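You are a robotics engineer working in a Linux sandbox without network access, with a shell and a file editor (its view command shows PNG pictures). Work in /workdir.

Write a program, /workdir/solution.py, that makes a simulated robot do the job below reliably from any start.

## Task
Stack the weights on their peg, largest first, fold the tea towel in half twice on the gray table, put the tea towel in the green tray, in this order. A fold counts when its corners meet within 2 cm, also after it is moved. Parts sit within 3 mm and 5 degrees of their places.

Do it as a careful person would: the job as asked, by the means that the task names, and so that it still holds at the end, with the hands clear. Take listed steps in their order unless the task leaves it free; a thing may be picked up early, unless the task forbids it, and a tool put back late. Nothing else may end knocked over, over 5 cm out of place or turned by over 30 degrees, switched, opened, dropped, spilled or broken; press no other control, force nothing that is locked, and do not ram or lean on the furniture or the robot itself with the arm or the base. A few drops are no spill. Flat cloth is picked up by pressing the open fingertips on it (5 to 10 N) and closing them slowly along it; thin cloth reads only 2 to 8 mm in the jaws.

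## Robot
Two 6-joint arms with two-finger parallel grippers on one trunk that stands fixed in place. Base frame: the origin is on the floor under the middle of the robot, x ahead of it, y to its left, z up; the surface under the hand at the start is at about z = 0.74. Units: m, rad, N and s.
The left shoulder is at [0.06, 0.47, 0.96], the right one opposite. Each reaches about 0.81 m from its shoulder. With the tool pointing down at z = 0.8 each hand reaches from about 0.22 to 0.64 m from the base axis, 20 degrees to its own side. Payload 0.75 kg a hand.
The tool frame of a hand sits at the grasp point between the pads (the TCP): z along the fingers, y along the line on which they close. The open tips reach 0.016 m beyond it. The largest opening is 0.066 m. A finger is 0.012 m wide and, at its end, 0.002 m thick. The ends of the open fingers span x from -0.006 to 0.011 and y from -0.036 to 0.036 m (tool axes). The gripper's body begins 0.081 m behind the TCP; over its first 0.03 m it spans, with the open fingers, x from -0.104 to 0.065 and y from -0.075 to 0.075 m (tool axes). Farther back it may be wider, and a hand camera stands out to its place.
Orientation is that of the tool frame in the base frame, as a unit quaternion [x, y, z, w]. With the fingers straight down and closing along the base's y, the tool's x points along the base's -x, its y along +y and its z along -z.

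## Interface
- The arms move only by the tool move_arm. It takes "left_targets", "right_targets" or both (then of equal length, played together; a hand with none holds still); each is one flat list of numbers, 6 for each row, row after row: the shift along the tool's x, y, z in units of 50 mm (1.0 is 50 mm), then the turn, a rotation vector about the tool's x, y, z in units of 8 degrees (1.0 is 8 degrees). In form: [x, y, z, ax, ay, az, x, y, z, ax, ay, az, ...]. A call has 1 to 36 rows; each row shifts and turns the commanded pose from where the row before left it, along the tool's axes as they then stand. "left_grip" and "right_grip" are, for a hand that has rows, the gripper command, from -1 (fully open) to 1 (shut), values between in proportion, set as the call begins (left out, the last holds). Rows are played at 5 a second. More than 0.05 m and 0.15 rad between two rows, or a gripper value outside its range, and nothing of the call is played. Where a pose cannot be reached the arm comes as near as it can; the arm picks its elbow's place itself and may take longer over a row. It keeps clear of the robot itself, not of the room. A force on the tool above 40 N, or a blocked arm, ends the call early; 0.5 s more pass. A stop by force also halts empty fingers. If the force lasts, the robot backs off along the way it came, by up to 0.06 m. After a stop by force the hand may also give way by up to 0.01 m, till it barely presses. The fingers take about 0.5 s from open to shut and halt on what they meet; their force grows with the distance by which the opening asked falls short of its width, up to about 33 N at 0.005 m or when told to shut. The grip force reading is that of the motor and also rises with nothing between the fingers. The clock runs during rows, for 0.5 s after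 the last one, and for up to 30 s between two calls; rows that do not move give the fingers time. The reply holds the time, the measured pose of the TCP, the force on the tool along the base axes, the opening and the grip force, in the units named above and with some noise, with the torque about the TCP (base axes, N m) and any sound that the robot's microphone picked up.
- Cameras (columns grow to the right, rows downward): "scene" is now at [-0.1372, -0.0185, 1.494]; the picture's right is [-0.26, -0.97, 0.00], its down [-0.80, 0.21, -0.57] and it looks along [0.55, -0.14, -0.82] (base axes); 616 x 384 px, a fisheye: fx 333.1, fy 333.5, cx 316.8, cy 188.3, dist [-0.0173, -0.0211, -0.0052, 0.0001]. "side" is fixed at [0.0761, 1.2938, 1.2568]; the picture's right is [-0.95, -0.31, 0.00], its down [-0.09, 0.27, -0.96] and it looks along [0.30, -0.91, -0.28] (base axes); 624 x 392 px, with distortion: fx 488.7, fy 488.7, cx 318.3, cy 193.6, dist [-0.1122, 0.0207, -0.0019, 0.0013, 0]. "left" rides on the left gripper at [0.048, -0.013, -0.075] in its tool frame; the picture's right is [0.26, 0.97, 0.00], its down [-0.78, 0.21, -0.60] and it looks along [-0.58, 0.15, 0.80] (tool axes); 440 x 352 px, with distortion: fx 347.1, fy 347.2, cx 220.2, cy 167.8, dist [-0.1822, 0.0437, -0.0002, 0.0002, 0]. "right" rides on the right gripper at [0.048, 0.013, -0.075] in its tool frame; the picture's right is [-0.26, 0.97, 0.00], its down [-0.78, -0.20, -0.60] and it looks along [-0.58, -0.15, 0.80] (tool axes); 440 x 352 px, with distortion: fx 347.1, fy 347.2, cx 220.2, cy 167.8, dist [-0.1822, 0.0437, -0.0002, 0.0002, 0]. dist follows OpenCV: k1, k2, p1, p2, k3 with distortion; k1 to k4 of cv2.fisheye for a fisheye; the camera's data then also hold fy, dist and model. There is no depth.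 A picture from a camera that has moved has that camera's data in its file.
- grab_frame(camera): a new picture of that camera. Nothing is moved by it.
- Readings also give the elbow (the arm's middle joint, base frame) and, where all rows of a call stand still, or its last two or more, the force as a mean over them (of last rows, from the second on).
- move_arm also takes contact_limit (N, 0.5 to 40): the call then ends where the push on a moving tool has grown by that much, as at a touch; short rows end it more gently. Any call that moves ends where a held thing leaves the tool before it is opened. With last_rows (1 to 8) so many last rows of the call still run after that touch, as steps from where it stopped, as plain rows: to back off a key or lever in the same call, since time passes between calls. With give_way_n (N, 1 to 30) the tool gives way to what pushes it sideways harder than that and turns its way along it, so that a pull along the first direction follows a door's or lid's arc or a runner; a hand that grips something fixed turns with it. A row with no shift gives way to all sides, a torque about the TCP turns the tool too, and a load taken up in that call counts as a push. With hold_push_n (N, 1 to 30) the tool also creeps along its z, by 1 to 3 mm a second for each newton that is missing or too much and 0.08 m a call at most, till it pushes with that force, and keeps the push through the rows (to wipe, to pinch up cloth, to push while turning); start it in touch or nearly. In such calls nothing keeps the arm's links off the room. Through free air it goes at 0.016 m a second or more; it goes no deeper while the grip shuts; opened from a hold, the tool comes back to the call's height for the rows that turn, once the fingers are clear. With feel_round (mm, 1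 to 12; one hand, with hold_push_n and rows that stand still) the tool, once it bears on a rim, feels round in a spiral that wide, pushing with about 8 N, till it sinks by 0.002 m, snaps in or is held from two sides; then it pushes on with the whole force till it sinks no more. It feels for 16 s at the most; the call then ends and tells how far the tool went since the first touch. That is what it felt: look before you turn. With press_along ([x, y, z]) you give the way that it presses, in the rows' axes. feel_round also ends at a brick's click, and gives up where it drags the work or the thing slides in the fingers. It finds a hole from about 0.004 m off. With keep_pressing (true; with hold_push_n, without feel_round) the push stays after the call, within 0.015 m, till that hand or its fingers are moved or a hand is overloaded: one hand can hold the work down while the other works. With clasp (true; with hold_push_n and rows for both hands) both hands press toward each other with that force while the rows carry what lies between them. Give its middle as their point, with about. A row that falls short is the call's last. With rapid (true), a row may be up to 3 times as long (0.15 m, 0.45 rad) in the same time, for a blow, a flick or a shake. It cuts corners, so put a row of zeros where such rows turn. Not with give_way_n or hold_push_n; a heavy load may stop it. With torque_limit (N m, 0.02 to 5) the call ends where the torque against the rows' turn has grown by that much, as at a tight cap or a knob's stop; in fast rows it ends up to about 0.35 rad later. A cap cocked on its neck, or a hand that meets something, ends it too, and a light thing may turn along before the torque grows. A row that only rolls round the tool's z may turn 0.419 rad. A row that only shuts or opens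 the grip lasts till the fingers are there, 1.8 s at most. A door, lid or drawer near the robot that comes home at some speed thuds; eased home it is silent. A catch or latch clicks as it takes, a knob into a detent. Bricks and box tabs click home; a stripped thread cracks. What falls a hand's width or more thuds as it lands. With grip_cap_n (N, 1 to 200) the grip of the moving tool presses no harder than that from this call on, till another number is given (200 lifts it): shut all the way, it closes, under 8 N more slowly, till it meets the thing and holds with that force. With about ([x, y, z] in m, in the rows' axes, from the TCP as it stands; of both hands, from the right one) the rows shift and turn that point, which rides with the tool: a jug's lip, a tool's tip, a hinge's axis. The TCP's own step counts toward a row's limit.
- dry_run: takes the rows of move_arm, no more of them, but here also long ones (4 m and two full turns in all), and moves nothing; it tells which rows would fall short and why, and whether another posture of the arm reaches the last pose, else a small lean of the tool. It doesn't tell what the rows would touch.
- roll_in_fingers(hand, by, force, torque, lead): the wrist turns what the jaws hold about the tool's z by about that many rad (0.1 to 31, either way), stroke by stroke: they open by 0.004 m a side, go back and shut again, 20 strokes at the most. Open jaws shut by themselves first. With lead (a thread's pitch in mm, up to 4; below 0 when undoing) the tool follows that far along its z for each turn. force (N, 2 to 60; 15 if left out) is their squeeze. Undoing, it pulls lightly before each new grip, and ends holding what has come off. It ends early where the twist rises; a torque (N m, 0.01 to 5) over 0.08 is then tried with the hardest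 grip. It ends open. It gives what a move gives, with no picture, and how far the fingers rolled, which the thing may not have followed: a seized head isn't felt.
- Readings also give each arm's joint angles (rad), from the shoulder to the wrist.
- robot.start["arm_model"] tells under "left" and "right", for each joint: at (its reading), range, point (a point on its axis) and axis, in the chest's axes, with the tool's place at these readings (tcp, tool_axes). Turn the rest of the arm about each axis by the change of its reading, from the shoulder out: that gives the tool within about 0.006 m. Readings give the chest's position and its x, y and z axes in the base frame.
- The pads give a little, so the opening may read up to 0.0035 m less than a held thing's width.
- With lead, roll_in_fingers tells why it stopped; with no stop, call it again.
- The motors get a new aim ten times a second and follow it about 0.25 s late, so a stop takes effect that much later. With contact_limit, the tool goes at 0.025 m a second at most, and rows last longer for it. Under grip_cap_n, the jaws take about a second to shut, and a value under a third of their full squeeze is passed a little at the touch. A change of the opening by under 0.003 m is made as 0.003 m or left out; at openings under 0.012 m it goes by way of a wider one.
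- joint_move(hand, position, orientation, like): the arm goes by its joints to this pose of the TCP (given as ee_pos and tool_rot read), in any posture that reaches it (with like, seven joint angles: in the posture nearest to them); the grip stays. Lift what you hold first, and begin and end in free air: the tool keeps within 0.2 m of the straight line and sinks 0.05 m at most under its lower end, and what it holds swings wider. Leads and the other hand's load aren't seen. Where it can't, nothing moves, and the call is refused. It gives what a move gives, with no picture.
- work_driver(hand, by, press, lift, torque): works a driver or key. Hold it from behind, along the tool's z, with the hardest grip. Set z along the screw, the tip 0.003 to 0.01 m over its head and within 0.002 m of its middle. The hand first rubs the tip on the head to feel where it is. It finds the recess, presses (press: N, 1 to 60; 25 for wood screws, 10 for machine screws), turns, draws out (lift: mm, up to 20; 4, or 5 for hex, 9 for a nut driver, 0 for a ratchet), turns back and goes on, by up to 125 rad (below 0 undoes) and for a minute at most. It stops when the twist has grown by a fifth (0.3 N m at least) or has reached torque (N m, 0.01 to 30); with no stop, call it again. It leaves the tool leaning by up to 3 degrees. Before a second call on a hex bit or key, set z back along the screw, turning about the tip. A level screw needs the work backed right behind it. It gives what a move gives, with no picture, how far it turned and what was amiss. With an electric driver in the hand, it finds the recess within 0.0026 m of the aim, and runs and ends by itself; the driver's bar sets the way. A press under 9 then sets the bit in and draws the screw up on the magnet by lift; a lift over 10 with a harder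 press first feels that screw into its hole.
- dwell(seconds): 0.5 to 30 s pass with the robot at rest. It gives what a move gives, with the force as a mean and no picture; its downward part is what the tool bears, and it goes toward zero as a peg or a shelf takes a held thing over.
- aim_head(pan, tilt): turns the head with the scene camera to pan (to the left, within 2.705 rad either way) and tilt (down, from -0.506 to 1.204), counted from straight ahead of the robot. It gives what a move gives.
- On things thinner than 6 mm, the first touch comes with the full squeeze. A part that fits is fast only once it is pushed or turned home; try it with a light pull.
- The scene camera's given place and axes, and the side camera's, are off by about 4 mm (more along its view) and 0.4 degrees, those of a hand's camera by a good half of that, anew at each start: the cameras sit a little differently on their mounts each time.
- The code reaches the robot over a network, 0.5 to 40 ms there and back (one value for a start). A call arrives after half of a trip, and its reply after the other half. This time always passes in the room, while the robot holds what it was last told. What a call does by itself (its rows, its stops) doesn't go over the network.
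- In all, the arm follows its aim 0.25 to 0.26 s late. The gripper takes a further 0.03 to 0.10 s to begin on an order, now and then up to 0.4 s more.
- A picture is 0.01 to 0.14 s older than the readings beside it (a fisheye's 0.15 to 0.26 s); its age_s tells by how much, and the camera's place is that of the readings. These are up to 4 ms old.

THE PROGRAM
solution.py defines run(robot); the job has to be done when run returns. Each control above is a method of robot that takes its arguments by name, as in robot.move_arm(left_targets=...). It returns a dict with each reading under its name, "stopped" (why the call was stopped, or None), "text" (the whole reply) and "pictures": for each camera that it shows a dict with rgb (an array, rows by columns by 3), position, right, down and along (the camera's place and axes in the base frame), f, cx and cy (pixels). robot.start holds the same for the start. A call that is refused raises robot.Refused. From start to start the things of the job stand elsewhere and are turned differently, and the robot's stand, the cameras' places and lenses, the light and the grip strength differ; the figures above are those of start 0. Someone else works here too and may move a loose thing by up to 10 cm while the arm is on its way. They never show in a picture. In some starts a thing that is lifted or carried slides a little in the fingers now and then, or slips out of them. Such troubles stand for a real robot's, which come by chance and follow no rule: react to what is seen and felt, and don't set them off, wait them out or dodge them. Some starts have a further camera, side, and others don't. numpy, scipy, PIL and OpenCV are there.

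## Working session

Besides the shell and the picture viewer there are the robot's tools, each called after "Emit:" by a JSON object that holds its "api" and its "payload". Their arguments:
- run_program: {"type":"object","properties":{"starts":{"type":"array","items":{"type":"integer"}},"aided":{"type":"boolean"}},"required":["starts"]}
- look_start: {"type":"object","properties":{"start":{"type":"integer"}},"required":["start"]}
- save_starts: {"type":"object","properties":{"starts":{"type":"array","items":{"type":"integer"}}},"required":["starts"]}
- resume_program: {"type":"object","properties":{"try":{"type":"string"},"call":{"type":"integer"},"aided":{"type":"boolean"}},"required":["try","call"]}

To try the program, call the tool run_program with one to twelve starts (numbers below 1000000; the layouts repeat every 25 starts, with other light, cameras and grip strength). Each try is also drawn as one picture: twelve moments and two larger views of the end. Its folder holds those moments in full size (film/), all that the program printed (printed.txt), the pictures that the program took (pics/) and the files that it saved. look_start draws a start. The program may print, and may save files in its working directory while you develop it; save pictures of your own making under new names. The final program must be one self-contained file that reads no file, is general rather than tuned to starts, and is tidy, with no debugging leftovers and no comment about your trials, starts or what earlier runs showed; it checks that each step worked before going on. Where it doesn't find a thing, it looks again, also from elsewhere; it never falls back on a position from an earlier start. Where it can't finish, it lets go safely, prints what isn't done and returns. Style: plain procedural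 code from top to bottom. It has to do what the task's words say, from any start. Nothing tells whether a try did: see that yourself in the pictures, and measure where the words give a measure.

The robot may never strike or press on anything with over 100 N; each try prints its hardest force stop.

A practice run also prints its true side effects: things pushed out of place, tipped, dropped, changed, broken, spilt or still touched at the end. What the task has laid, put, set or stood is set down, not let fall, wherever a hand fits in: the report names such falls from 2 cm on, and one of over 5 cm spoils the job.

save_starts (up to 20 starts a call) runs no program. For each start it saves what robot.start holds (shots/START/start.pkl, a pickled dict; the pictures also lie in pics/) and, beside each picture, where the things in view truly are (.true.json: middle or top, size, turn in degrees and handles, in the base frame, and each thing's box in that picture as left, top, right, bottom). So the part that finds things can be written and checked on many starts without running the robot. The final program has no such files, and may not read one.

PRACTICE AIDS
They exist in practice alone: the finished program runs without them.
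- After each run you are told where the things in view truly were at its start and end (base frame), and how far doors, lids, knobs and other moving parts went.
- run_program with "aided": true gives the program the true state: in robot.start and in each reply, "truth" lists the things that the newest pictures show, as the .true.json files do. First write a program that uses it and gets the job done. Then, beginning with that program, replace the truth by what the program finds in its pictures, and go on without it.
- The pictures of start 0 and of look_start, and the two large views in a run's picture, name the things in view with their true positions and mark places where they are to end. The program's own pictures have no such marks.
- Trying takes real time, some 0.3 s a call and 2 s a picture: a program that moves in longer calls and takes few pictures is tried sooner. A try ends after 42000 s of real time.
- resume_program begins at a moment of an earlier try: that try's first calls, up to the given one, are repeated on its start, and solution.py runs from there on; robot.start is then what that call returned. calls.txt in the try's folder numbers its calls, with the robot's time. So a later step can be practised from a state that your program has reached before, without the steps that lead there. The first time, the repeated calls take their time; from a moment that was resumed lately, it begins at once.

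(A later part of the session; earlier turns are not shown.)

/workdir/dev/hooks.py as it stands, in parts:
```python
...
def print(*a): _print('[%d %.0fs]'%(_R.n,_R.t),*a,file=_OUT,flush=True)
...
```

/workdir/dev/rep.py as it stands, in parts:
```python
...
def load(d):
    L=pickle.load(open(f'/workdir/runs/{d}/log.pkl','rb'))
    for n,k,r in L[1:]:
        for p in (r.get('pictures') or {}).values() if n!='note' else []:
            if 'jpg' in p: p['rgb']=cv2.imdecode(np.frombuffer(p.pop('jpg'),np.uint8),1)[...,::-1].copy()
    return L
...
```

```bash
cd /workdir && cat src/50_weights.py
```

```text
# ---------------------------------------------------------------- stacking the weights

def close_picture(robot, arm):
    return add_colours(hand_picture(robot, arm), arm["white"])


def rise(robot, arm):
    """Lift the hand clear of the peg, going on if a slipping weight stops it once."""
    lack = TABLE_Z + SAFE_HEIGHT - arm["pose"][2, 3]
    clear = drawn_in(arm, shifted(arm["pose"], lack * UP), 0.0)
    if lack > 0.008 and try_go(robot, arm, clear):
        go(robot, arm, clear)


def survey(robot, arm, head):
    """A picture from the head with the arm out of its way."""
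    park(robot, [arm])
    picture = scene_picture(robot, head)
    return add_colours(picture, white_of(picture["rgb"]))


def look_at(robot, arm, kind, place):
    """Pose of a weight or of the bare stand near a place, from two views of the hand camera; or None."""
    for _ in range(3):
        rise(robot, arm)
        facing, pictures = bearing(place - arm["shoulder"]), []
        for back, yaw in ((0.09, facing + 0.45), (0.05, facing - 0.35)):
            view = frame(on_table(place - back * heading(yaw), SAFE_HEIGHT + 0.005), attitude(yaw))
            go(robot, arm, drawn_in(arm, view), width=OPENING, rest=2)
            pictures.append(close_picture(robot, arm))
        found = spot(pictures[-1], kind, place[2], place - 0.13, place + 0.13)
        if not found:
            break
        pose, moved = fit_disc(pictures, kind, found[0]), np.linalg.norm(found[0] - place) > 0.04
        if pose is not None and not moved:
            wreport(robot, arm, 'seen', kind, pose)  #D
            return pose
        place = found[0]
    return None


def on_rim(weight):
    return weight[2, 2] < 0.6


def lies_at(robot, arm, kind, place):
    pose = look_at(robot, arm, kind, place)
    return pose is not None and np.linalg.norm(pose[:3, 3] - place) < 0.008


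def search(robot, arm, head, kind, place):
    """Look for a thing where it is thought to be, then where the head sees its like, then all over the board."""
    pose = look_at(robot, arm, kind, place)
    if pose is not None:
        return pose
    around = [np.array([x, y, place[2]]) for x in (0.34, 0.47, 0.6) for y in (0.42, 0.24)]
    for place in spot(survey(robot, arm, head), kind, place[2]) + around:
        pose = look_at(robot, arm, kind, place)
        if pose is not None:
            return pose
    return None


def seat(count):
    """Height over the stand's foot of the middle of the weight that lies on this many others."""
    return BASE_HEIGHT + (count + 0.5) * THICKNESS


def stack_points(stand, count):
    """Points that bound the stand with this many weights on it."""
    weights = [(RADIUS[kind], seat(k) + THICKNESS / 2) for k, kind in enumerate(WEIGHTS[:count])]
    return carry(stand, circles((RADIUS["stand"], BASE_HEIGHT), *weights, *[(0.012, z) for z in (0.04, 0.06, 0.08, PEG_TOP)]))


def strain(arm, pose):
    """How awkward a pose is: too far out, too near the trunk, leaning too much, or with the wrist nearly straight."""
    tangent = np.cross(UP, pose[:3, 3] - arm["shoulder"])
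    q = inverse(arm, frame(pose[:3, 3], pointing(pose[:3, 2], tangent)), arm["at"])
    rearmost = carry(pose, HAND_OUTLINE)[:, 0].min()
    return (200 * max(0.0, overreach(arm, pose) + 0.006) + 100 * max(0.0, TRUNK_FRONT - rearmost)
            + 4 * max(0.0, np.arccos(-pose[2, 2]) - 0.6) + 8 * max(0.0, 0.35 - np.sin(q[4]) * np.cos(q[3])))


def lean_for(arm, stand):
    """How far the fingers have to lean from the peg for the hand to reach over it."""
    tip = carry(stand, (PEG_TOP + 0.02) * UP)
    for lean in np.arange(0.15, 0.8, 0.02):
        pose = tips_at(tip, swing(UP, stand[:3, 2]) @ attitude(bearing(tip - arm["shoulder"]), lean))
        if overreach(arm, pose) < -0.02:
            break
    return lean, pose


def measure_peg(robot, arm, stand, count):
    """The stand's pose from two close views of the free end of its peg, or None."""
    over, pictures = lean_for(arm, stand)[1], []
    for roll in (0.6, -0.6):
        go(robot, arm, over @ frame(np.zeros(3), turn(roll * UP)), speed=0.15, rest=2)
        pictures.append(close_picture(robot, arm))
    guesses = [shifted(stand, by) for by in np.vstack([np.zeros(3), circles((0.004, 0.0), count=4)])]
    return best_fit(pictures, [peg_above(seat(count) - 0.005)], guesses, [0.004, 0.004, 0.003, 0.04, 0.04], (16, 10, 6, 4, 3, 3))


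def inspect_stack(robot, arm, head, stand, count):
    """The pose of the stand and the number of weights that sit on it, given what they are thought to be."""
    for count in [count, *range(count, -1, -1)]:
        kind, height = (WEIGHTS[count - 1], seat(count - 1)) if count else ("stand", 0.0)
        top = search(robot, arm, head, kind, carry(stand, max(height, BASE_HEIGHT / 2) * UP))
        if top is None or on_rim(top):
            continue
        if count and np.linalg.norm(top[:3, 3] - carry(stand, height * UP)) < 0.006:
            top[:3, :3] = stand[:3, :3]
        found = measure_peg(robot, arm, top @ frame(-height * UP), count)
        if found is not None and np.linalg.norm(top[:3, 3] - carry(found, height * UP)) < 0.006:
            wreport(robot, arm, 'peg', 'stand', found)  #D
            return found, count
    raise Trouble("the peg stand is not to be found")


def good_place(stand, home, board, towel, weights):
    """A place near the stand's home where it stands firmly on the board, clear of the towel and of the loose weights.

    A stand that is too far off the board for that stays where it is."""
    places = table_grid(home - 0.04, home + 0.041, 0.002, TABLE_Z + BOARD_HEIGHT).reshape(-1, 3)
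    places = places[np.linalg.norm((places - home)[:, :2], axis=1) < 0.041]
    inside = depth_in(board, BOARD_HALF, places)
    cost = 0.2 * np.linalg.norm((places - stand[:3, 3])[:, :2], axis=1)
    cost += 5 * np.maximum(0, 0.014 - inside) + np.maximum(0, 0.024 - inside)
    if towel is not None:
        aside = (np.abs((places - towel["middle"]) @ towel["axes"].T) - towel["half"]).max(1)
        cost += 0.7 * np.maximum(0, 0.075 - aside)
    for kind, place in weights.items():
        free = np.linalg.norm((places - place)[:, :2], axis=1) - RADIUS[kind] - RADIUS["stand"]
        cost += 10 * np.maximum(0, 0.014 - free)
    return places[cost.argmin()] if inside[cost.argmin()] > 0.002 else stand[:3, 3]


def move_stand(robot, arm, stand, place):
    """Take the stand by its peg and set it down upright at a place."""
    over, axis = lean_for(arm, stand)[1], stand[:3, 2]
    go(robot, arm, over, width=0.04)
    go(robot, arm, shifted(over, -0.052 * axis), speed=0.08)
    close_slowly(robot, [arm], [0.02, 0.0])
    if arm["width"] > 0.005:
        held = np.linalg.inv(stand) @ arm["pose"]
        goal = frame(place, swing(axis, UP) @ stand[:3, :3]) @ held
        lifted = shifted(goal, on_table(stand[:3, 3], BOARD_HEIGHT + 0.009) - place)
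        wreport(robot, arm, 'grip', 'stand', stand)  #D
        if not try_go(robot, arm, lifted, shifted(goal, 0.009 * UP), speed=0.04, free=False):
            settle(robot, [(arm, shifted(goal, 0.007 * UP))], within=0.002)
            try_go(robot, arm, shifted(goal, -0.002 * UP), speed=0.025, free=False)
        wreport(robot, arm, 'set', 'stand', arm['pose'] @ np.linalg.inv(held))  #D
    set_jaws(robot, [arm], 0.045, rows=1)
    rise(robot, arm)


def hand_gap(pose, width, points):
    """The least distance of these points from the fingers and the body of the hand."""
    x, y, z = carry(np.linalg.inv(pose), points).T
    back, out = FINGERTIPS[2] - z, np.abs(y) - width / 2
    fingers = np.max([np.abs(x - FINGERTIPS[0]) - 0.008 - 0.3 * back, out - 0.003 - 0.4 * back, -out, -back], axis=0)
    body = np.max([x - 0.07, -0.104 - x, np.abs(y) - 0.075, z + 0.072], axis=0)
    return np.minimum(fingers, body).min()


def opening_for(kind):
    return min(OPENING, 2 * RADIUS[kind] + 0.016)


def grasp_for(arm, kind, weight, lean, obstacles, tried):
    """The axes of a grasp across a weight that is easy on the arm, clear of everything else and unlike those tried."""
    middle, tilt, opening = weight[:3, 3], swing(UP, weight[:3, 2] if weight[2, 2] < np.cos(0.11) else UP), opening_for(kind)
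    facing, lowest, choices = bearing(middle - arm["shoulder"]), carry(weight, parts_of(kind)[0])[:, 2].min(), []
    for more in (0.0, 0.15, 0.3, 0.45):
        for yaw in np.arange(-2.55, 2.6, 0.15):
            axes = tilt @ attitude(facing + yaw, lean + more)
            pose = frame(middle - axes @ WEIGHT_HOLD, axes)
            tips = carry(pose, FINGERTIPS)[2] - abs(axes[2, 1]) * opening / 2
            cost = (0.1 * abs(yaw) + more + strain(arm, pose) + 200 * max(0.0, 0.012 - hand_gap(pose, opening, obstacles))
                    + 150 * max(0.0, lowest + 0.003 - tips) + 0.3 * sum(axes[:, 0] @ other[:, 0] > 0.97 for other in tried))
            choices.append((cost, axes))
    print('grasp', kind, np.argmin([c for c, _ in choices]), round(min(c for c, _ in choices), 2), round(lean, 2))  #D
    return min(choices, key=lambda choice: choice[0])[1]


def tip_over(robot, arm, kind, weight, board, obstacles):
    """Nudge a weight that stands on its rim onto the side that has more room. Returns where it should then lie."""
    middle, radius = weight[:3, 3], RADIUS[kind]
    axis = heading(bearing(weight[:3, 2]))
    way = max(axis, -axis, key=lambda way:
              min(0.03, np.linalg.norm(obstacles - middle - 0.025 * way, axis=1).min()) - 0.02 * way[1])
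    ground = BOARD_HEIGHT if not board or depth_in(board, BOARD_HALF, middle[None])[0] > 0 else 0.0
    behind = on_table(middle - 0.022 * way, ground + 2 * radius - 0.005)
    poses = [leaned_out(arm, behind, attitude(bearing(way) + side * np.pi / 2), pivot)
             for side in (1, -1) for pivot in (way, None)]
    start = min(poses, key=lambda pose: strain(arm, pose) + 0.3 * pose[:3, 0] @ unit(middle - arm["shoulder"]))
    go(robot, arm, frame(on_table(start[:3, 3], SAFE_HEIGHT), start[:3, :3]), shifted(start, 0.025 * UP), width=0.0)
    if ease_down(robot, arm, start) < 0.005:
        try_go(robot, arm, shifted(start, 0.034 * way), speed=0.025, free=False, contact_limit=16)
    rise(robot, arm)
    return on_table(middle + (radius + THICKNESS / 2) * way, BOARD_HEIGHT + 0.003)


def holds_weight(arm, kind):
    return abs(arm["width"] - 1.95 * RADIUS[kind] + 0.001) < 0.005


def held_pose(robot, arm, kind, held):
    """The pose in the hand of a weight that was last held like this, or None if it is no longer there."""
    if not holds_weight(arm, kind):
        return None
    picture = close_picture(robot, arm)
    slides = [frame(held[:3, 3] + [x, 0, z], turn(pitch * LEFT) @ held[:3, :3])
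              for x, z in ((0, 0), (0.004, 0), (-0.004, 0), (0, 0.004)) for pitch in (0, -0.25, 0.25)]
    pose = best_fit([picture], parts_of(kind), [picture["tool"] @ slide for slide in slides],
                    [0.005, 0.002, 0.003, 0.2, 0.03], (20, 14, 9, 6, 4, 4))
    return None if pose is None else np.linalg.inv(picture["tool"]) @ pose


def lay_aside(robot, arm, kind, held, grasp, board, obstacles):
    """Set the held weight down level and firmly on the board, so that it cannot roll off, near where it was grasped."""
    axes, origin = swing(grasp[:3, :3] @ held[:3, 2], UP) @ grasp[:3, :3], carry(grasp, held[:3, 3])

    def at(place):
        return frame(place - axes @ held[:3, 3], axes)

    def cost(place):
        room = min(hand_gap(at(place), opening_for(kind), obstacles), depth_in(board, BOARD_HALF, place[None])[0] - RADIUS[kind],
                   np.linalg.norm(obstacles - place, axis=1).min() - RADIUS[kind], -overreach(arm, at(place)))
        return np.linalg.norm(place - origin) + 8 * max(0.0, 0.01 - room)

    places = table_grid(origin - 0.08, origin + 0.081, 0.008, TABLE_Z + BOARD_HEIGHT + THICKNESS / 2).reshape(-1, 3)
    place, here = min(places, key=cost) if board else origin, carry(arm["pose"], held[:3, 3])
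    height = max(here[2] - TABLE_Z, BOARD_HEIGHT + 0.016)
    print('aside', mm(origin), mm(place - origin), board and round(cost(place), 3))  #D
    level = frame(on_table(here, height), swing(arm["pose"][:3, :3] @ held[:3, 2], UP) @ arm["pose"][:3, :3]) @ frame(-held[:3, 3])
    try_go(robot, arm, level, at(on_table(place, height)), at(on_table(place, min(height, 0.04))), speed=0.07)
    ease_down(robot, arm, at(place))
    wreport(robot, arm, 'aside', kind, arm['pose'] @ held)  #D


def pick_weight(robot, arm, kind, weight, axes, slack, board, obstacles):
    """Grasp a weight with these axes and lift it a little. Returns its pose in the hand, or None if it slid or is not held."""
    opening, axis = opening_for(kind), weight[:3, 2]
    ready = frame(weight[:3, 3] - axes @ WEIGHT_HOLD + 0.03 * axis, axes)
    go(robot, arm, frame(on_table(ready[:3, 3], SAFE_HEIGHT), axes), ready, rest=2)
    weight = best_fit([close_picture(robot, arm)], parts_of(kind), [weight],
                      [0.003, 0.003, 0.002, 0.06, 0.06], (14, 10, 7, 5, 3, 3))
    if weight is None:
        return None
    wreport(robot, arm, 'ready', kind, weight)  #D
    grasp = frame(weight[:3, 3] - axes @ WEIGHT_HOLD, axes)
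    go(robot, arm, shifted(grasp, 0.018 * axis), speed=0.06, width=opening)
    settle(robot, [(arm, shifted(grasp, 0.018 * axis))])
    if ease_down(robot, arm, grasp) > 0.005:
        return None
    if arm["way"].any():
        settle(robot, [(arm, grasp)], within=0.0015, tries=2)
    if arm["force"][2] > BEARING_FORCE:
        try_go(robot, arm, shifted(arm["pose"], 0.001 * UP), speed=0.025, free=False)
    wreport(robot, arm, 'at', kind, arm['pose'] @ np.linalg.inv(grasp) @ weight)  #D
    set_jaws(robot, [arm], 0.0, rows=1, grip_cap_n=30)
    held = np.linalg.inv(arm["pose"]) @ weight
    held = frame(held[:3, 3] * [1, 0, 1], pointing(held[:3, 2] * [1, 0, 1], LEFT))
    if holds_weight(arm, kind) and not try_go(robot, arm, shifted(grasp, 0.015 * UP), speed=0.06, rest=2):
        grasped, held = held, held_pose(robot, arm, kind, held)
        held is None or wreport(robot, arm, 'held', kind, arm['pose'] @ held)  #D
        if held is not None and np.linalg.norm(held[:3, 3] - grasped[:3, 3]) < slack:
            return held
        if arm["width"] > 0.01:
            lay_aside(robot, arm, kind, grasped if held is None else held, grasp, board, obstacles)
    set_jaws(robot, [arm], opening, rows=1)
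    return None


def thread_weight(robot, arm, kind, held, stand, count):
    """Carry the held weight over the peg and down it to its seat. Returns whether it got there."""
    axis, facing = stand[:3, 2], bearing(stand[:3, 3] - arm["shoulder"])
    touch, sag, aside = PEG_TOP + THICKNESS / 2, 0.1 * (0.02 - RADIUS[kind]) * AHEAD, np.zeros(3)

    def square(axes):
        return swing(axes @ held[:3, 2], axis) @ axes

    def at(height, axes):
        return frame(carry(stand, height * UP) - axes @ (held[:3, 3] + sag + aside) + LEAN_ALLOWANCE * (axes[:, 2] + axis), axes)

    axes = min((square(attitude(facing + yaw)) for yaw in np.arange(-1.5, 1.6, 0.25)), key=lambda axes:
               0.3 * axes[:, 0] @ heading(facing) + strain(arm, at(touch, axes)) + strain(arm, at(seat(count), axes)))
    lifted = frame(on_table(arm["pose"][:3, 3], SAFE_HEIGHT), square(arm["pose"][:3, :3]))
    if try_go(robot, arm, lifted, at(touch + 0.025, axes), speed=0.15):
        return False
    for attempt in range(8):
        if try_go(robot, arm, at(touch + 0.008, square(axes)), speed=0.05, rest=2):
            return False
        before, held = held, held_pose(robot, arm, kind, held)
        if held is None:
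            return False
        if np.linalg.norm(gap(held, before) * [1, 1, 1, 0.03, 0.03, 0.03]) > 0.003:
            continue
        settle(robot, [(arm, at(touch + 0.004, square(axes)))], within=0.0006, tries=6, leeway=0.003)
        miss = (arm["pose"] - at(touch + 0.004, arm["pose"][:3, :3]))[:2, 3]
        print('miss', (miss * 1000).round(1))  #D
        if np.linalg.norm(miss) > 0.0011 + 0.0003 * attempt:
            continue
        wreport(robot, arm, 'over', kind, arm['pose'] @ held, stand)  #D
        if ease_down(robot, arm, at(touch - 0.016, arm["pose"][:3, :3])) < 0.008:
            break
        aside = turn(2.4 * UP) @ aside if aside.any() else 0.002 * AHEAD
    else:
        return False
    wreport(robot, arm, 'in', kind, arm['pose'] @ held, stand)  #D
    # A weight that catches on the peg's tip swivels between the fingers instead of going down.
    entered = held_pose(robot, arm, kind, held)
    if entered is None or np.linalg.norm(gap(entered, held)[3:]) > 0.35:
        print('SWIVELLED')  #D
        return False
    lack = ease_down(robot, arm, at(seat(count), square(axes)))
    wreport(robot, arm, 'seat', kind, arm['pose'] @ held, stand)  #D
    tip = peg_above(min(seat(count + 1) + lack, PEG_TOP - 0.008))
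    if best_fit([close_picture(robot, arm)], [tip], [stand], [0.003, 0.003, 0.003, 0.04, 0.04], (16, 10, 6, 4, 4)) is not None:
        return True
    print('PEG NOT SEEN')  #D
    return ease_down(robot, arm, at(seat(count) - 0.02, square(axes))) > 0.008 or not holds_weight(arm, kind)


def stack_weights(robot, arm, head):
    """Stack all the weights. Returns the pose of their stand."""
    picture = survey(robot, arm, head)
    level = TABLE_Z + BOARD_HEIGHT + 0.005
    anywhere = np.array([0.45, 0.35, level])
    places = {kind: (spot(picture, kind, level) + [anywhere])[0] for kind in RADIUS}
    board, towel = find_board(picture, np.mean(list(places.values()), axis=0)), find_flat_towel(picture)
    stand, count = inspect_stack(robot, arm, head, frame(on_table(places.pop("stand"), BOARD_HEIGHT)), 0)
    home = carry(stand, PEG_TOP / 2 * UP)
    for _ in range(3 if board else 0):
        place = good_place(stand, home, board, towel, places)
        print('place', (place - stand[:3, 3]).round(3), (place - home).round(3))  #D
        if not 0.01 < np.linalg.norm((place - stand[:3, 3])[:2]) < 0.055:
            break
        move_stand(robot, arm, stand, place)
        stand, count = inspect_stack(robot, arm, head, frame(place), 0)
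    tried = {kind: [] for kind in WEIGHTS}
    for _ in range(25):
        kind = WEIGHTS[count]
        weight = search(robot, arm, head, kind, places[kind])
        if weight is None:
            raise Trouble(f"the {kind} weight is not to be found")
        places[kind] = weight[:3, 3]
        others = np.vstack([stack_points(stand, count), *(places[other] + parts_of(other)[0] for other in WEIGHTS[count + 1:])])
        beside_board = board and weight[2, 3] < TABLE_Z + 0.011
        obstacles = np.vstack([others, box_points(board, BOARD_HALF, BOARD_HEIGHT + 0.01)]) if beside_board else others
        if on_rim(weight):
            places[kind] = tip_over(robot, arm, kind, weight, board, obstacles)
            continue
        axes = grasp_for(arm, kind, weight, lean_for(arm, stand)[0], obstacles, tried[kind])
        tried[kind].append(axes)
        held = pick_weight(robot, arm, kind, weight, axes, 0.004 + 0.0006 * len(tried[kind]), board, others)
        if held is not None:
            threaded = thread_weight(robot, arm, kind, held, stand, count)
            if not threaded:
                rise(robot, arm)
                if arm["width"] > 0.01:
                    lay_aside(robot, arm, kind, held, frame(weight[:3, 3] - axes @ held[:3, 3], axes), board, others)
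            set_jaws(robot, [arm], opening_for(kind), rows=1)
            go(robot, arm, shifted(arm["pose"], 0.025 * stand[:3, 2]), speed=0.05)
            if threaded or lies_at(robot, arm, kind, carry(stand, seat(count) * UP)):
                count += 1
        stand, count = inspect_stack(robot, arm, head, stand, count)
        if count == len(WEIGHTS):
            return stand
    raise Trouble("the weights would not go on their peg")
```

```bash
cd /workdir/dev && grep -n -E "r-open|r-mid|r-in|r-shut|^up|half|down|fold2|held|aim" ../runs/056_start252/out.txt | cut -c1-260 | tail -30; cat t_v.py | head -60; cat hooks.py | head -90
```

```text
26:[70 92s] ## held blue w56.8 F [3,0,-5] inhand [6.0,0.7,15.4] [-31.7   1. ] err [-1.1,-0.5,-2.9] tilt 13/13
45:[114 150s] ## held orange w48.5 F [3,-3,-5] inhand [3.2,0.5,14.4] [-31.2   0.3] err [2.3,2.3,-3.2] tilt 2/1
64:[151 198s] ## held purple w43.2 F [3,-2,-4] inhand [0.6,0.4,16.9] [-33.7   0.3] err [2.9,4.5,-3.2] tilt 0/1
78:[177 235s] ## held purple w41.6 F [4,0,-4] inhand [1.0,0.5,16.7] [-33.6  -0.5] err [-0.5,-5.0,-4.1] tilt 1/1
105:[241 310s] ## held yellow w34.8 F [4,-2,-4] inhand [3.4,0.5,14.4] [-31.3   1.2] err [0.9,3.3,-3.6] tilt 2/1
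124:[284 363s] ## held red w28.3 F [3,-1,-3] inhand [3.1,0.5,14.1] [-35.3   0.8] err [1.2,4.0,-2.2] tilt 1/1
150:[339 439s] ** r-open pairs [[2,11,0],[-49,-6,20]] e [-4,428,-10] spread 437 at [320,214] 0.888 0.35 [2.2, 54.8] 
151:[343 442s] ** r-mid pairs [[2,11,0],[-60,-19,20]] e [-5,419,-10] spread 435 at [320,214] 0.886 0.35 [2.2, 17.8] 
152:[346 444s] ** r-in pairs [[2,11,0],[-55,-22,18]] e [-8,420,-9] spread 438 at [320,214] 0.886 0.35 [2.2, 17.8] 
153:[350 446s] ** r-shut pairs [[2,11,0],[-57,-22,19]] e [-8,420,-10] spread 437 at [320,214] 0.887 0.35 [2.2, 2.7] 
157:[359 458s] out [164,-986,0] held [1,0,3]
158:[363 461s] ** half pairs [[0,12,0],[-23,20,68]] e [-51,160,-79] spread 197 at [300,-57] 0.865 0.27 [65.6, 2.4] 
162:[364 461s] aim [1,2,0] [2,0,4] [2,0,4]
163:[368 464s] ** down pairs [[0,12,0],[-30,92,33]] e [-31,70,-30] spread 131 at [300,-57] 0.802 0.26 [65.6, 2.4] [[1,-1,1],[-4,-4,1]]
164:[372 468s] ** fold2 pairs [[0,12,0],[-14,92,-1]] e [-14,50,-7] spread 104 at [300,-57] 0.773 0.26 [65.6, 66.0] 
177:[404 504s] ** t-down pairs [[1,14,0],[3,-3,-2]] e [-2,2,-5] spread 14 at [589,-309] 0.791 0.24 [6.4] 
# t_v.py cam scale cols run:call,call.. : pictures of a dev run, newest at or before these calls
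from kn import *
ims=[];lab=[]
for a in sys.argv[4:]:
    r,cs=a.split(':'); L=load(r); C=[x for x in L[1:] if x[0]!='note']
    import re
    tags={}
    for l in open(f'/workdir/runs/{r}/out.txt'):
        m=re.match(r'\[(\d+) \S+ \*\* (\S+)',l)
        if m: tags.setdefault(m[2],int(m[1]))
    for c in cs.split(','):
        n=tags[c] if c in tags else int(c)
        for cam in sys.argv[1].split(','):
            p=[x[2]['pictures'][cam] for x in C[:n] if x[0]=='grab_frame' and cam in x[2]['pictures']][-1]; im=bgr(p)
            if cam=='scene': im=cv2.resize(im[110:300,170:408],(440,352),interpolation=cv2.INTER_CUBIC)
            ims.append(im); lab.append(r[9:]+':'+c)
mont(ims,int(sys.argv[3]),'/workdir/view/a.png',float(sys.argv[2]),lab)
# ---- dev hooks
import pickle as _pk, traceback as _tb, time as _time
_LOG=[]
_VARS={11:1,12:2,3:1,24:2,1:1,5:2,13:1,7:2,8:1,16:2,20:1,23:2}
_OUT=open('out.txt','w'); _print=print
def print(*a): _print('[%d %.0fs]'%(_R.n,_R.t),*a,file=_OUT,flush=True)
def note(tag,**kw):
    import copy
    _LOG.append(('note',tag,copy.deepcopy(kw)))
class _Rob:
    def __init__(s,r): s._r=r; s.start=r.start; s.Refused=r.Refused; s.n=0; s.t=0; s.truth={t['name']:t for t in r.start.get('truth',[])}
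    def __getattr__(s,n):
        def f(**kw):
            r=getattr(s._r,n)(**kw); s.n+=1; s.last=r
            s.t=r.get('time_s',s.t)
            s.truth.update({t['name']:t for t in r.get('truth',[])})
            _LOG.append((n,kw,r))
            if r.get('stopped'): print('   [call %d stopped: %s]'%(s.n,r['stopped']))
            for k in r:
                if 'sound' in k or 'heard' in k or 'reach' in k: print('   [call %d %s: %s]'%(s.n,k,r[k]))
            return r
        return f
_run=run
def run(robot):
    global _R,VAR
    _t={t['name']:t for t in robot.start.get('truth',[])}.get('blue pattern weight'); _L={0: [0.38, 0.424], 1: [0.6, 0.478], 2: [0.34, 0.391], 3: [0.366, 0.374], 4: [0.33, 0.34], 5: [0.335, 0.278], 6: [0.395, 0.423], 7: [0.425, 0.473], 8: [0.297, 0.421], 9: [0.456, 0.31], 10: [0.453, 0.34], 11: [0.549, 0.372], 12: [0.345, 0.386], 13: [0.484, 0.282], 14: [0.313, 0.407], 15: [0.32, 0.391], 16: [0.293, 0.385], 17: [0.281, 0.365], 18: [0.306, 0.373], 19: [0.326, 0.388], 20: [0.293, 0.388], 21: [0.299, 0.386], 22: [0.387, 0.432], 23: [0.285, 0.384], 24: [0.301, 0.292]}
    VAR=_VARS.get(min(_L,key=lambda s:np.abs(np.array(_L[s])-_t['centre'][:2]).sum()) if _t else -1,1)
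    np.set_printoptions(suppress=True,linewidth=200,precision=4)
    _LOG.append(('start',{},robot.start)); t0=_time.time(); _R=_Rob(robot)
    print('VAR',VAR)
    try: _run(_R)
    except Exception: print(_tb.format_exc()); _print(_tb.format_exc()[-400:])
    for n,k,r in _LOG[1:]:
        for p in (r.get('pictures') or {}).values() if n!='note' else []:
            if isinstance(p.get('rgb'),np.ndarray): p['jpg']=cv2.imencode('.jpg',p.pop('rgb')[...,::-1],[cv2.IMWRITE_JPEG_QUALITY,96,cv2.IMWRITE_JPEG_SAMPLING_FACTOR,cv2.IMWRITE_JPEG_SAMPLING_FACTOR_444])[1].tobytes()
    _pk.dump(_LOG,open('log.pkl','wb'))
    print('real %.0f s, cpu %.0f s'%(_time.time()-t0,_time.process_time()))

def mm(v): return str(np.round(np.asarray(v)*1000).astype(int).tolist()).replace(' ','')
def report(robot,arms,tag,extra=None):
    if 'tea towel' not in robot.truth: print('**',tag,[round(a['width']*1000,1) for a in arms],'' if extra is None else mm(extra)); return
    robot.grab_frame(camera='right'); robot.grab_frame(camera='scene')
    T=robot.truth['tea towel']; C=np.array(T['own_corners'])
    print('**',tag,'pairs',mm([C[0]-C[3],C[1]-C[2]]),'e',mm((C[0]+C[3]-C[1]-C[2])/2),'spread',mm(np.linalg.norm(C[:,None]-C,axis=2).max()),'at',mm((C[0]+C[3])[:2]/2),T['top_z'],T['lies_open'],[round(a['width']*1000,1) for a in arms],'' if extra is None else mm(extra))

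def wreport(robot,arm,tag,kind,pose,stand=None):
    f=lambda v:str((np.asarray(v)*1000).round(1).tolist()).replace(' ','')
    note('w',what=tag,kind=kind,pose=pose,stand=stand,hand=arm['pose'])
    s=['##',tag,kind,'w%.1f'%(arm['width']*1000),'F',str(arm['force'].round().astype(int).tolist()).replace(' ','')]
    if tag in('held','over','at'): h=np.linalg.inv(arm['pose'])@pose; s+=['inhand',f(h[:3,3]),np.degrees(h[:2,2]).round(1)]
    if stand is not None: s+=['est',f((np.linalg.inv(stand)@pose)[:3,3])]
    if 'peg stand' in robot.truth:
        if tag in('over','in','seat','hover','set'): robot.grab_frame(camera='scene' if tag=='over' else 'left')
        t=robot.truth.get('peg stand' if kind=='stand' else kind+' pattern weight')
        if t:
            s+=['err',f(carry(pose,[0,0,.046*(kind=='stand')])-t['centre']),'tilt %.0f/%d'%(np.degrees(np.arccos(pose[2,2])),t['tilt'])]
            if stand is not None: S=robot.truth['peg stand']; s+=['true',mm(np.array(t['centre'])-S['centre']+[0,0,.046]),S['tilt']]
    print(*s)
```

```bash
cd /workdir/dev && python3 t_v.py scene,right 0.75 6 056_start252:r-open,r-mid,r-shut,up,half,fold2 056_start251:r-open,r-mid,r-shut,up,half,fold2 && echo ok
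```

```text
ok
```

View /workdir/view/a.png

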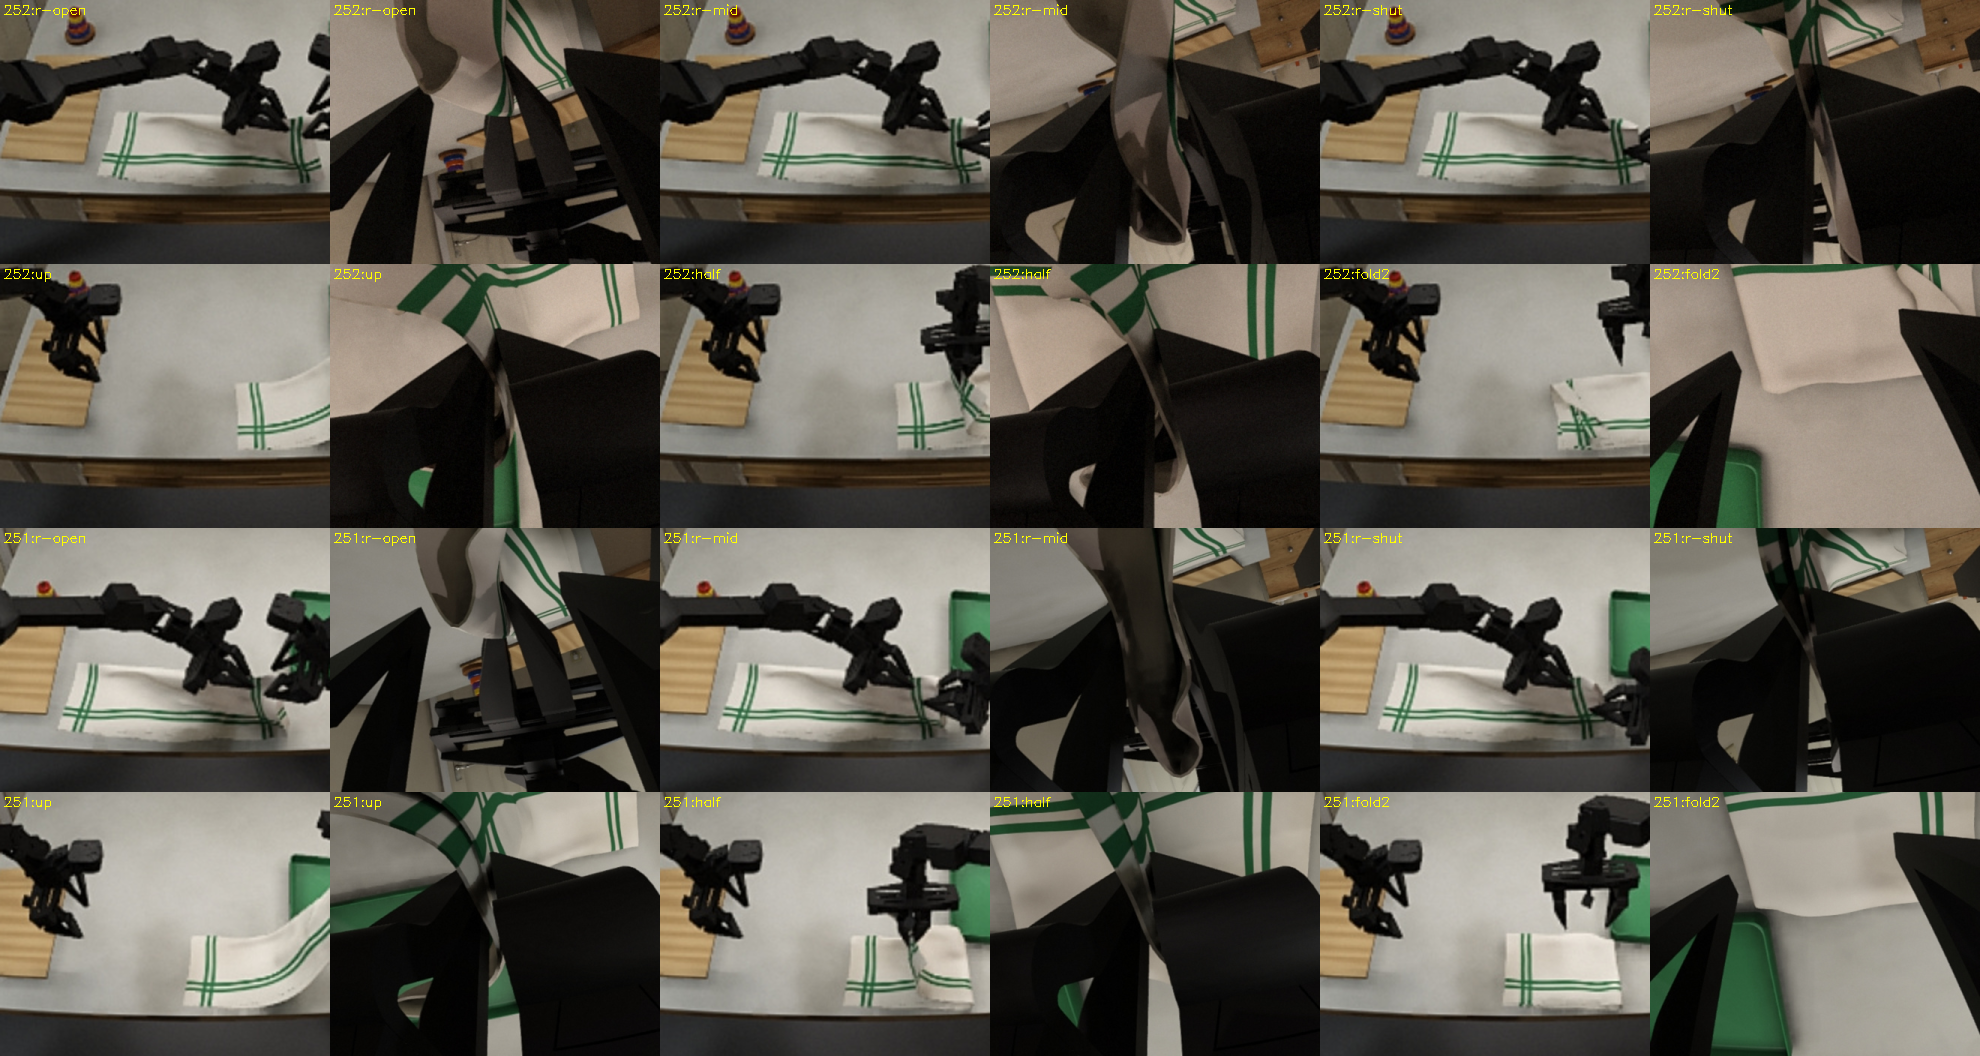

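```bash
cd /workdir && python3 - <<'E'
import re,glob,ast
rows=[]
for f in sorted(glob.glob('runs/05[1236]_start*/out.txt')):
    d={}
    for l in open(f):
        m=re.match(r'\[(\d+) \S+ \*\* (\S+) pairs (\S+) e (\S+) spread (\d+) at (\S+) \S+ \S+ (\[.*?\])',l)
        if m: d.setdefault(m[2],[]).append((ast.literal_eval(m[3]),ast.literal_eval(m[4]),int(m[5]),ast.literal_eval(m[7])))
    if 'fold2' not in d: continue
    g=lambda t,i=-1:str(d[t][i][0][1]).replace(' ','').ljust(15)
    print(f[5:17].replace('_start',':').ljust(8),len(d['r-shut']),g('r-open',0),g('r-shut'),d['r-shut'][-1][3][1],g('up'),g('half'),g('fold2'),d['fold2'][-1][2],d['tray'][-1][2] if 'tray' in d else '')
E
```

```text
051:157  1 [-33,8,12]      [-1,12,0]       2.2 [-2,17,-3]      [3,14,-11]      [6,-2,-3]       12 11
051:205  1 [-1,13,-2]      [0,14,-2]       2.2 [-1,12,-8]      [5,1,-13]       [3,-9,-2]       13 17
051:208  1 [-1,15,-1]      [0,15,0]        2.3 [-9,18,-1]      [5,34,-26]      [9,-6,-2]       21 19
051:211  1 [-1,13,-2]      [-1,13,-2]      2.0 [-8,13,-7]      [-6,16,-8]      [3,-4,-2]       14 15
051:212  1 [-17,12,8]      [-12,11,7]      2.4 [-1,15,-3]      [10,5,-11]      [7,-8,-2]       13 15
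051:213  1 [-2,14,2]       [-2,13,2]       2.2 [-2,17,-5]      [15,58,-22]     [3,-9,-2]       20 17
051:214  1 [-36,3,16]      [-4,14,4]       2.6 [-4,18,-3]      [6,48,-14]      [7,-5,-3]       13 18
051:215  1 [-1,15,-1]      [-1,15,0]       2.1 [-5,17,-3]      [-11,22,-5]     [5,-5,-2]       13 15
051:216  1 [0,13,-1]       [-1,13,-1]      2.2 [-3,13,-6]      [5,46,-16]      [1,-10,-3]      16 17
051:217  1 [1,13,1]        [0,13,1]        2.3 [-5,16,-4]      [-14,33,-2]     [11,-2,-2]      12 16
051:218  1 [-4,13,0]       [-3,13,1]       2.3 [-8,13,-4]      [-13,21,-2]     [5,-5,-2]       12 13
051:219  1 [-2,13,0]       [-1,13,1]       2.2 [-6,21,-4]      [24,61,-31]     [5,-8,-2]       13 16
052:208  1 [-30,11,8]      [-9,15,4]       2.5 [-2,16,-4]      [20,7,-22]      [4,-6,-2]       21 19
052:213  1 [-1,14,-1]      [0,14,0]        2.2 [-12,15,-3]     [-9,19,-10]     [6,-5,-2]       13 15
052:216  1 [-26,11,11]     [-15,15,5]      2.2 [-9,14,-3]      [-3,43,-4]      [5,-3,-3]       14 15
052:220  1 [-1,14,-1]      [-2,14,1]       2.1 [-6,17,-3]      [-11,26,-5]     [6,-7,-2]       13 15
052:221  1 [-30,8,13]      [-1,14,2]       2.3 [-3,17,-4]      [3,20,-8]       [7,-5,-3]       13 17
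052:222  1 [-44,2,15]      [-10,14,4]      2.0 [-16,13,-1]     [-20,37,9]      [7,-5,-3]       12 14
052:223  1 [-1,14,-1]      [-1,14,0]       2.0 [-3,15,-5]      [3,-6,-10]      [5,-6,-2]       14 16
052:224  1 [-2,14,0]       [-3,14,0]       2.1 [-5,14,-5]      [3,-3,-12]      [6,-5,-2]       13 15
052:225  1 [-1,14,0]       [0,15,0]        2.1 [-4,16,-5]      [-7,23,-6]      [7,-12,-2]      18 18
052:226  1 [-42,3,14]      [-38,-1,14]     3.1 [1,30,31]       [0,32,18]       [5,-6,-2]       21 22
052:227  1 [-25,12,9]      [-6,16,2]       2.2 [-12,16,-2]     [-27,27,6]      [8,-7,-3]       14 15
052:228  1 [-23,13,10]     [0,15,2]        2.1 [-8,17,-2]      [-4,19,-7]      [7,-4,-3]       12 14
053:226  1 [-33,12,13]     [-8,15,7]       2.2 [-1,20,-3]      [8,10,-12]      [9,-5,-3]       14 18
053:229  1 [-31,9,9]       [-8,15,2]       2.5 [-9,20,-2]      [-3,28,-9]      [6,-4,-2]       13 16
053:230  1 [0,14,-1]       [-1,14,0]       2.2 [-2,14,-6]      [12,8,-16]      [5,-5,-2]       14 16
053:231  1 [-24,12,11]     [-2,14,3]       2.2 [-4,16,-4]      [3,37,-12]      [6,-4,-2]       12 14
053:232  1 [-26,12,11]     [2,13,0]        2.3 [-7,17,-2]      [-6,31,-3]      [8,-3,-3]       12 12
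053:233  1 [-32,7,12]      [-4,14,2]       2.5 [-8,17,-1]      [-5,36,-1]      [6,-5,-3]       12 13
053:234  1 [0,13,-1]       [0,13,0]        2.1 [-3,17,-4]      [11,36,-18]     [8,-4,-2]       12 15
053:236  2 [-3,15,-2]      [-2,15,-4]      2.1 [-10,13,-7]     [-10,22,-6]     [4,-3,-2]       14 15
053:237  1 [-24,8,8]       [-13,13,2]      2.3 [-4,15,-4]      [9,5,-11]       [4,-3,-3]       14 16
053:238  1 [-2,14,0]       [-1,15,1]       2.0 [-8,14,-7]      [-6,14,-14]     [4,-5,-2]       13 14
053:239  1 [-5,14,0]       [1,13,0]        2.1 [1,17,-6]       [5,-4,-9]       [6,-2,-3]       13 15
056:242  1 [-29,9,10]      [-3,15,2]       2.2 [-1,15,-6]      [10,3,-14]      [7,-5,-3]       14 16
056:244  1 [-1,14,-1]      [-1,14,-1]      2.2 [-1,14,-7]      [3,8,-14]       [5,-4,-2]       13 13
056:245  1 [-17,13,4]      [-2,14,-1]      2.1 [-1,13,-6]      [2,10,-12]      [5,-5,-2]       14 14
056:246  1 [1,13,-3]       [1,14,-1]       2.3 [-3,15,-5]      [5,-4,-11]      [5,-5,-2]       13 14
056:248  1 [-31,9,16]      [-1,15,4]       2.2 [-6,22,-1]      [2,52,-10]      [9,-5,-3]       12 18
056:249  1 [-29,9,8]       [-5,15,0]       2.3 [-3,14,-6]      [4,-5,-10]      [4,-6,-2]       14 16
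056:250  1 [-22,11,8]      [-7,14,2]       2.0 [-3,13,-6]      [-3,15,-8]      [7,-4,-3]       13 13
056:251  1 [-31,7,10]      [-3,14,0]       2.4 [-10,17,-3]     [1,11,-11]      [4,-4,-2]       13 14
056:252  1 [-49,-6,20]     [-57,-22,19]    2.7 [-11,-4,68]     [-23,20,68]     [-14,92,-1]     104 14
056:253  3 [0,13,-1]       [-1,14,-1]      2.3 [-9,13,-5]      [-7,14,-13]     [4,-5,-2]       12 13
056:254  1 [-27,10,8]      [0,15,-1]       2.1 [0,16,-7]       [3,31,-17]      [6,-5,-2]       14 17
056:260  1 [-24,2,6]       [-20,9,6]       2.2 [-7,13,-2]      [10,7,-7]       [4,0,-3]        13 17
```

```bash
cd /workdir/dev && cat kn.py | head -60; cat mkresume.py; sed -n 140,156p ../runs/056_start252/out.txt | cut -c1-200;  grep -n "r-open\|r-shut\|r-mid" ../runs/052_start226/out.txt | cut -c1-200; python3 - <<'E'
from kn import *
L=load('056_start252')
for x in L[::-1]:
    if x[0]=='grab_frame':
        for t in x[2].get('truth',[]):
            if t['name']=='tea towel': print(t); raise SystemExit
E
```

```text
from rep import *
exec(open('/workdir/exp/known.py').read())
GAUGE={0:(2,-2.7),2:(-1.6,-.7),5:(9.6,-3.9),7:(1.4,0),8:(1.9,-.3),9:(-.2,-3.9),10:(-6.4,-.5),13:(0,-1.5),15:(.3,-2.9),24:(-.8,-2.1)}
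def kpics(r):
    L=load(r); rob=types.SimpleNamespace(start=L[0][2]); arms=[make_arm(rob,h) for h in('left','right')]
    s,SP=known_start(rob,arms); arms,P=pics(L,arms)
    for p in P:
        if p['hand']=='scene': p['pose']=SP
    return arms,P,np.r_[GAUGE[s],0]/1000
def cpics(r):
    "pictures of a run with its own calibration (or the stored one); also tags -> (call, towel truth, right arm pose)"
    import re,copy
    L=load(r); rob=types.SimpleNamespace(start=L[0][2]); arms=[make_arm(rob,h) for h in('left','right')]
    cal=[x for n,k,x in L if n=='note' and k=='cal']; lib.print=lambda *a:0
    if cal:
        for a,b in zip(arms,cal[-1]['arms']): a['errors']=b['errors']; a['white']=b['white']
        arms,P=pics(L,arms)
        for p in P:
            if p['hand']=='scene': p['pose']=p['pose']@cal[-1]['head']
    else: arms,P,_=kpics(r)
    C=[x for x in L[1:] if x[0]!='note']; tags={}
    for l in open(f'/workdir/runs/{r}/out.txt'):
        m=re.match(r'\[(\d+) \S+ \*\* (\S+)',l)
        if m:
            n=int(m[1]); T=[t for _,_,x in C[:n] for t in x.get('truth',[]) if t['name']=='tea towel']; last=[x for _,_,x in C[:n] if 'left_ee_pos' in x][-1]
            for a in arms: take_reading(a,last)
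            tags[m[2]]=dict(call=n,C=np.array(T[-1]['own_corners']) if T else None,T=T[-1] if T else None,arms=copy.deepcopy(arms),**{h:([p for p in P if p['hand']==h and n-4<p['call']<=n] or [None])[-1] for h in('left','right','scene')})
    return arms,P,tags
def mm(v): return str(np.round(np.asarray(v)*1000).astype(int).tolist()).replace(' ','')
lib.mm=mm
# mkresume.py RUN CALL -> exp/res.py with resumed(robot) -> arms, head
from kn import *
import base64
run,call=sys.argv[1],int(sys.argv[2]); L=load(run); rob=types.SimpleNamespace(start=L[0][2]); arms=[make_arm(rob,h) for h in('left','right')]
cal=[r for n,k,r in L if n=='note' and k=='cal']
if cal:
    head=cal[-1]['head']
    for a,b in zip(arms,cal[-1]['arms']): a['errors']=b['errors']; a['white']=b.get('white')
else:
    s,SP=known_start(rob,arms); p=[r for n,k,r in L if n=='grab_frame' and k['camera']=='scene'][0]
    rob.grab_frame=lambda camera:p; lib.print=lambda *a:0; head=known_head(rob,s,SP)
    arms[0]['white']=np.median([white_of(r['pictures']['left']['rgb']) for n,k,r in L if n=='grab_frame' and k['camera']=='left'],0)
c=0;W=[]
for n,kw,r in L[1:]:
    if n=='note':
        if kw=='w': W.append(r)
        continue
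    c+=1
    if c>call: break
    for a in arms:
        if a['hand']+'_targets' in kw:
            for row in np.reshape(kw[a['hand']+'_targets'],(-1,6)): a['aim']=a['aim']@frame(row[:3]*.05,turn(row[3:]*np.radians(8)))
            take_reading(a,r)
            if r['stopped'] or any(k.startswith(a['hand']) and 'out of reach' in k for k in r): a['aim']=a['read']
b=base64.b64encode(pickle.dumps((arms,head,W[-4:]))).decode()
open('/workdir/exp/res.py','w').write(f"def resumed(robot):\n    import pickle,base64\n    return pickle.loads(base64.b64decode('{b}'))\n")
[310 396s] rucks [1,0]
[310 396s] gaps [59,61,67,67,67,67]
[310 396s] gaps [351,372,388,399,406,407]
[312 396s] ** flat pairs [[-316,10,0],[-315,10,-1]] e [0,443,-1] spread 552 at [554,206] 0.743 1.0 [66.0, 66.0] [[556,191,740],[553,-222,740]]
[314 401s] crossing 0.35 [435.9 166.4 742. ] [0. 0. 0.]
[323 414s] ** pinch pairs [[-278,10,0],[-277,11,-1]] e [-1,444,-1] spread 532 at [554,207] 0.756 0.92 [7.2, 4.3] 
[323 414s] box 0.89 (array([ 0.6427, -0.423 ,  0.74  ]), np.float64(-99.0))
[323 414s] plan 0.28200000000000014 0.31 -1.0 -0.21 0.01055018199371641
[327 422s] ** hang pairs [[-10,12,2],[-11,14,1]] e [-1,440,-2] spread 453 at [249,227] 0.95 0.07 [2.1, 2.1] [[254,216,936],[254,-195,939]]
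[330 426s] ** fold1 pairs [[1,12,0],[-1,13,1]] e [-5,442,-1] spread 455 at [312,225] 0.77 0.5 [2.1, 2.1] 
[339 439s] ** r-open pairs [[2,11,0],[-49,-6,20]] e [-4,428,-10] spread 437 at [320,214] 0.888 0.35 [2.2, 54.8] 
[343 442s] ** r-mid pairs [[2,11,0],[-60,-19,20]] e [-5,419,-10] spread 435 at [320,214] 0.886 0.35 [2.2, 17.8] 
[346 444s] ** r-in pairs [[2,11,0],[-55,-22,18]] e [-8,420,-9] spread 438 at [320,214] 0.886 0.35 [2.2, 17.8] 
[350 446s] ** r-shut pairs [[2,11,0],[-57,-22,19]] e [-8,420,-10] spread 437 at [320,214] 0.887 0.35 [2.2, 2.7] 
[354 455s] crossing 0.39 [342.  -90.4 743. ] [ -8. -51.   0.]
[356 455s] ** up pairs [[0,12,0],[-11,-4,68]] e [-51,290,-217] spread 392 at [300,-57] 1.013 0.32 [65.6, 2.6] 
[359 458s] crossing 0.49 [ 369.3 -233.7  885.4] [1.  0.2 3. ]
128:[294 366s] ** r-open pairs [[2,13,0],[-42,3,14]] e [6,430,-14] spread 438 at [276,264] 0.892 0.35 [2.0, 54.6] 
129:[298 369s] ** r-mid pairs [[2,13,0],[-46,-8,17]] e [4,425,-13] spread 436 at [276,264] 0.892 0.35 [2.0, 17.7] 
131:[305 372s] ** r-shut pairs [[2,13,0],[-38,-1,14]] e [6,430,-16] spread 438 at [276,264] 0.891 0.35 [2.0, 3.1] 
{'name': 'tea towel', 'centre': [0.652, -0.422, 0.749], 'corners': [[0.563, -0.528, 0.756], [0.715, -0.528, 0.753], [0.735, -0.317, 0.749], [0.59, -0.302, 0.745]], 'top_z': 0.777, 'own_corners': [[0.59, -0.302, 0.745], [0.593, -0.312, 0.749], [0.59, -0.309, 0.751], [0.589, -0.316, 0.745]], 'lies_open': 0.26}
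```

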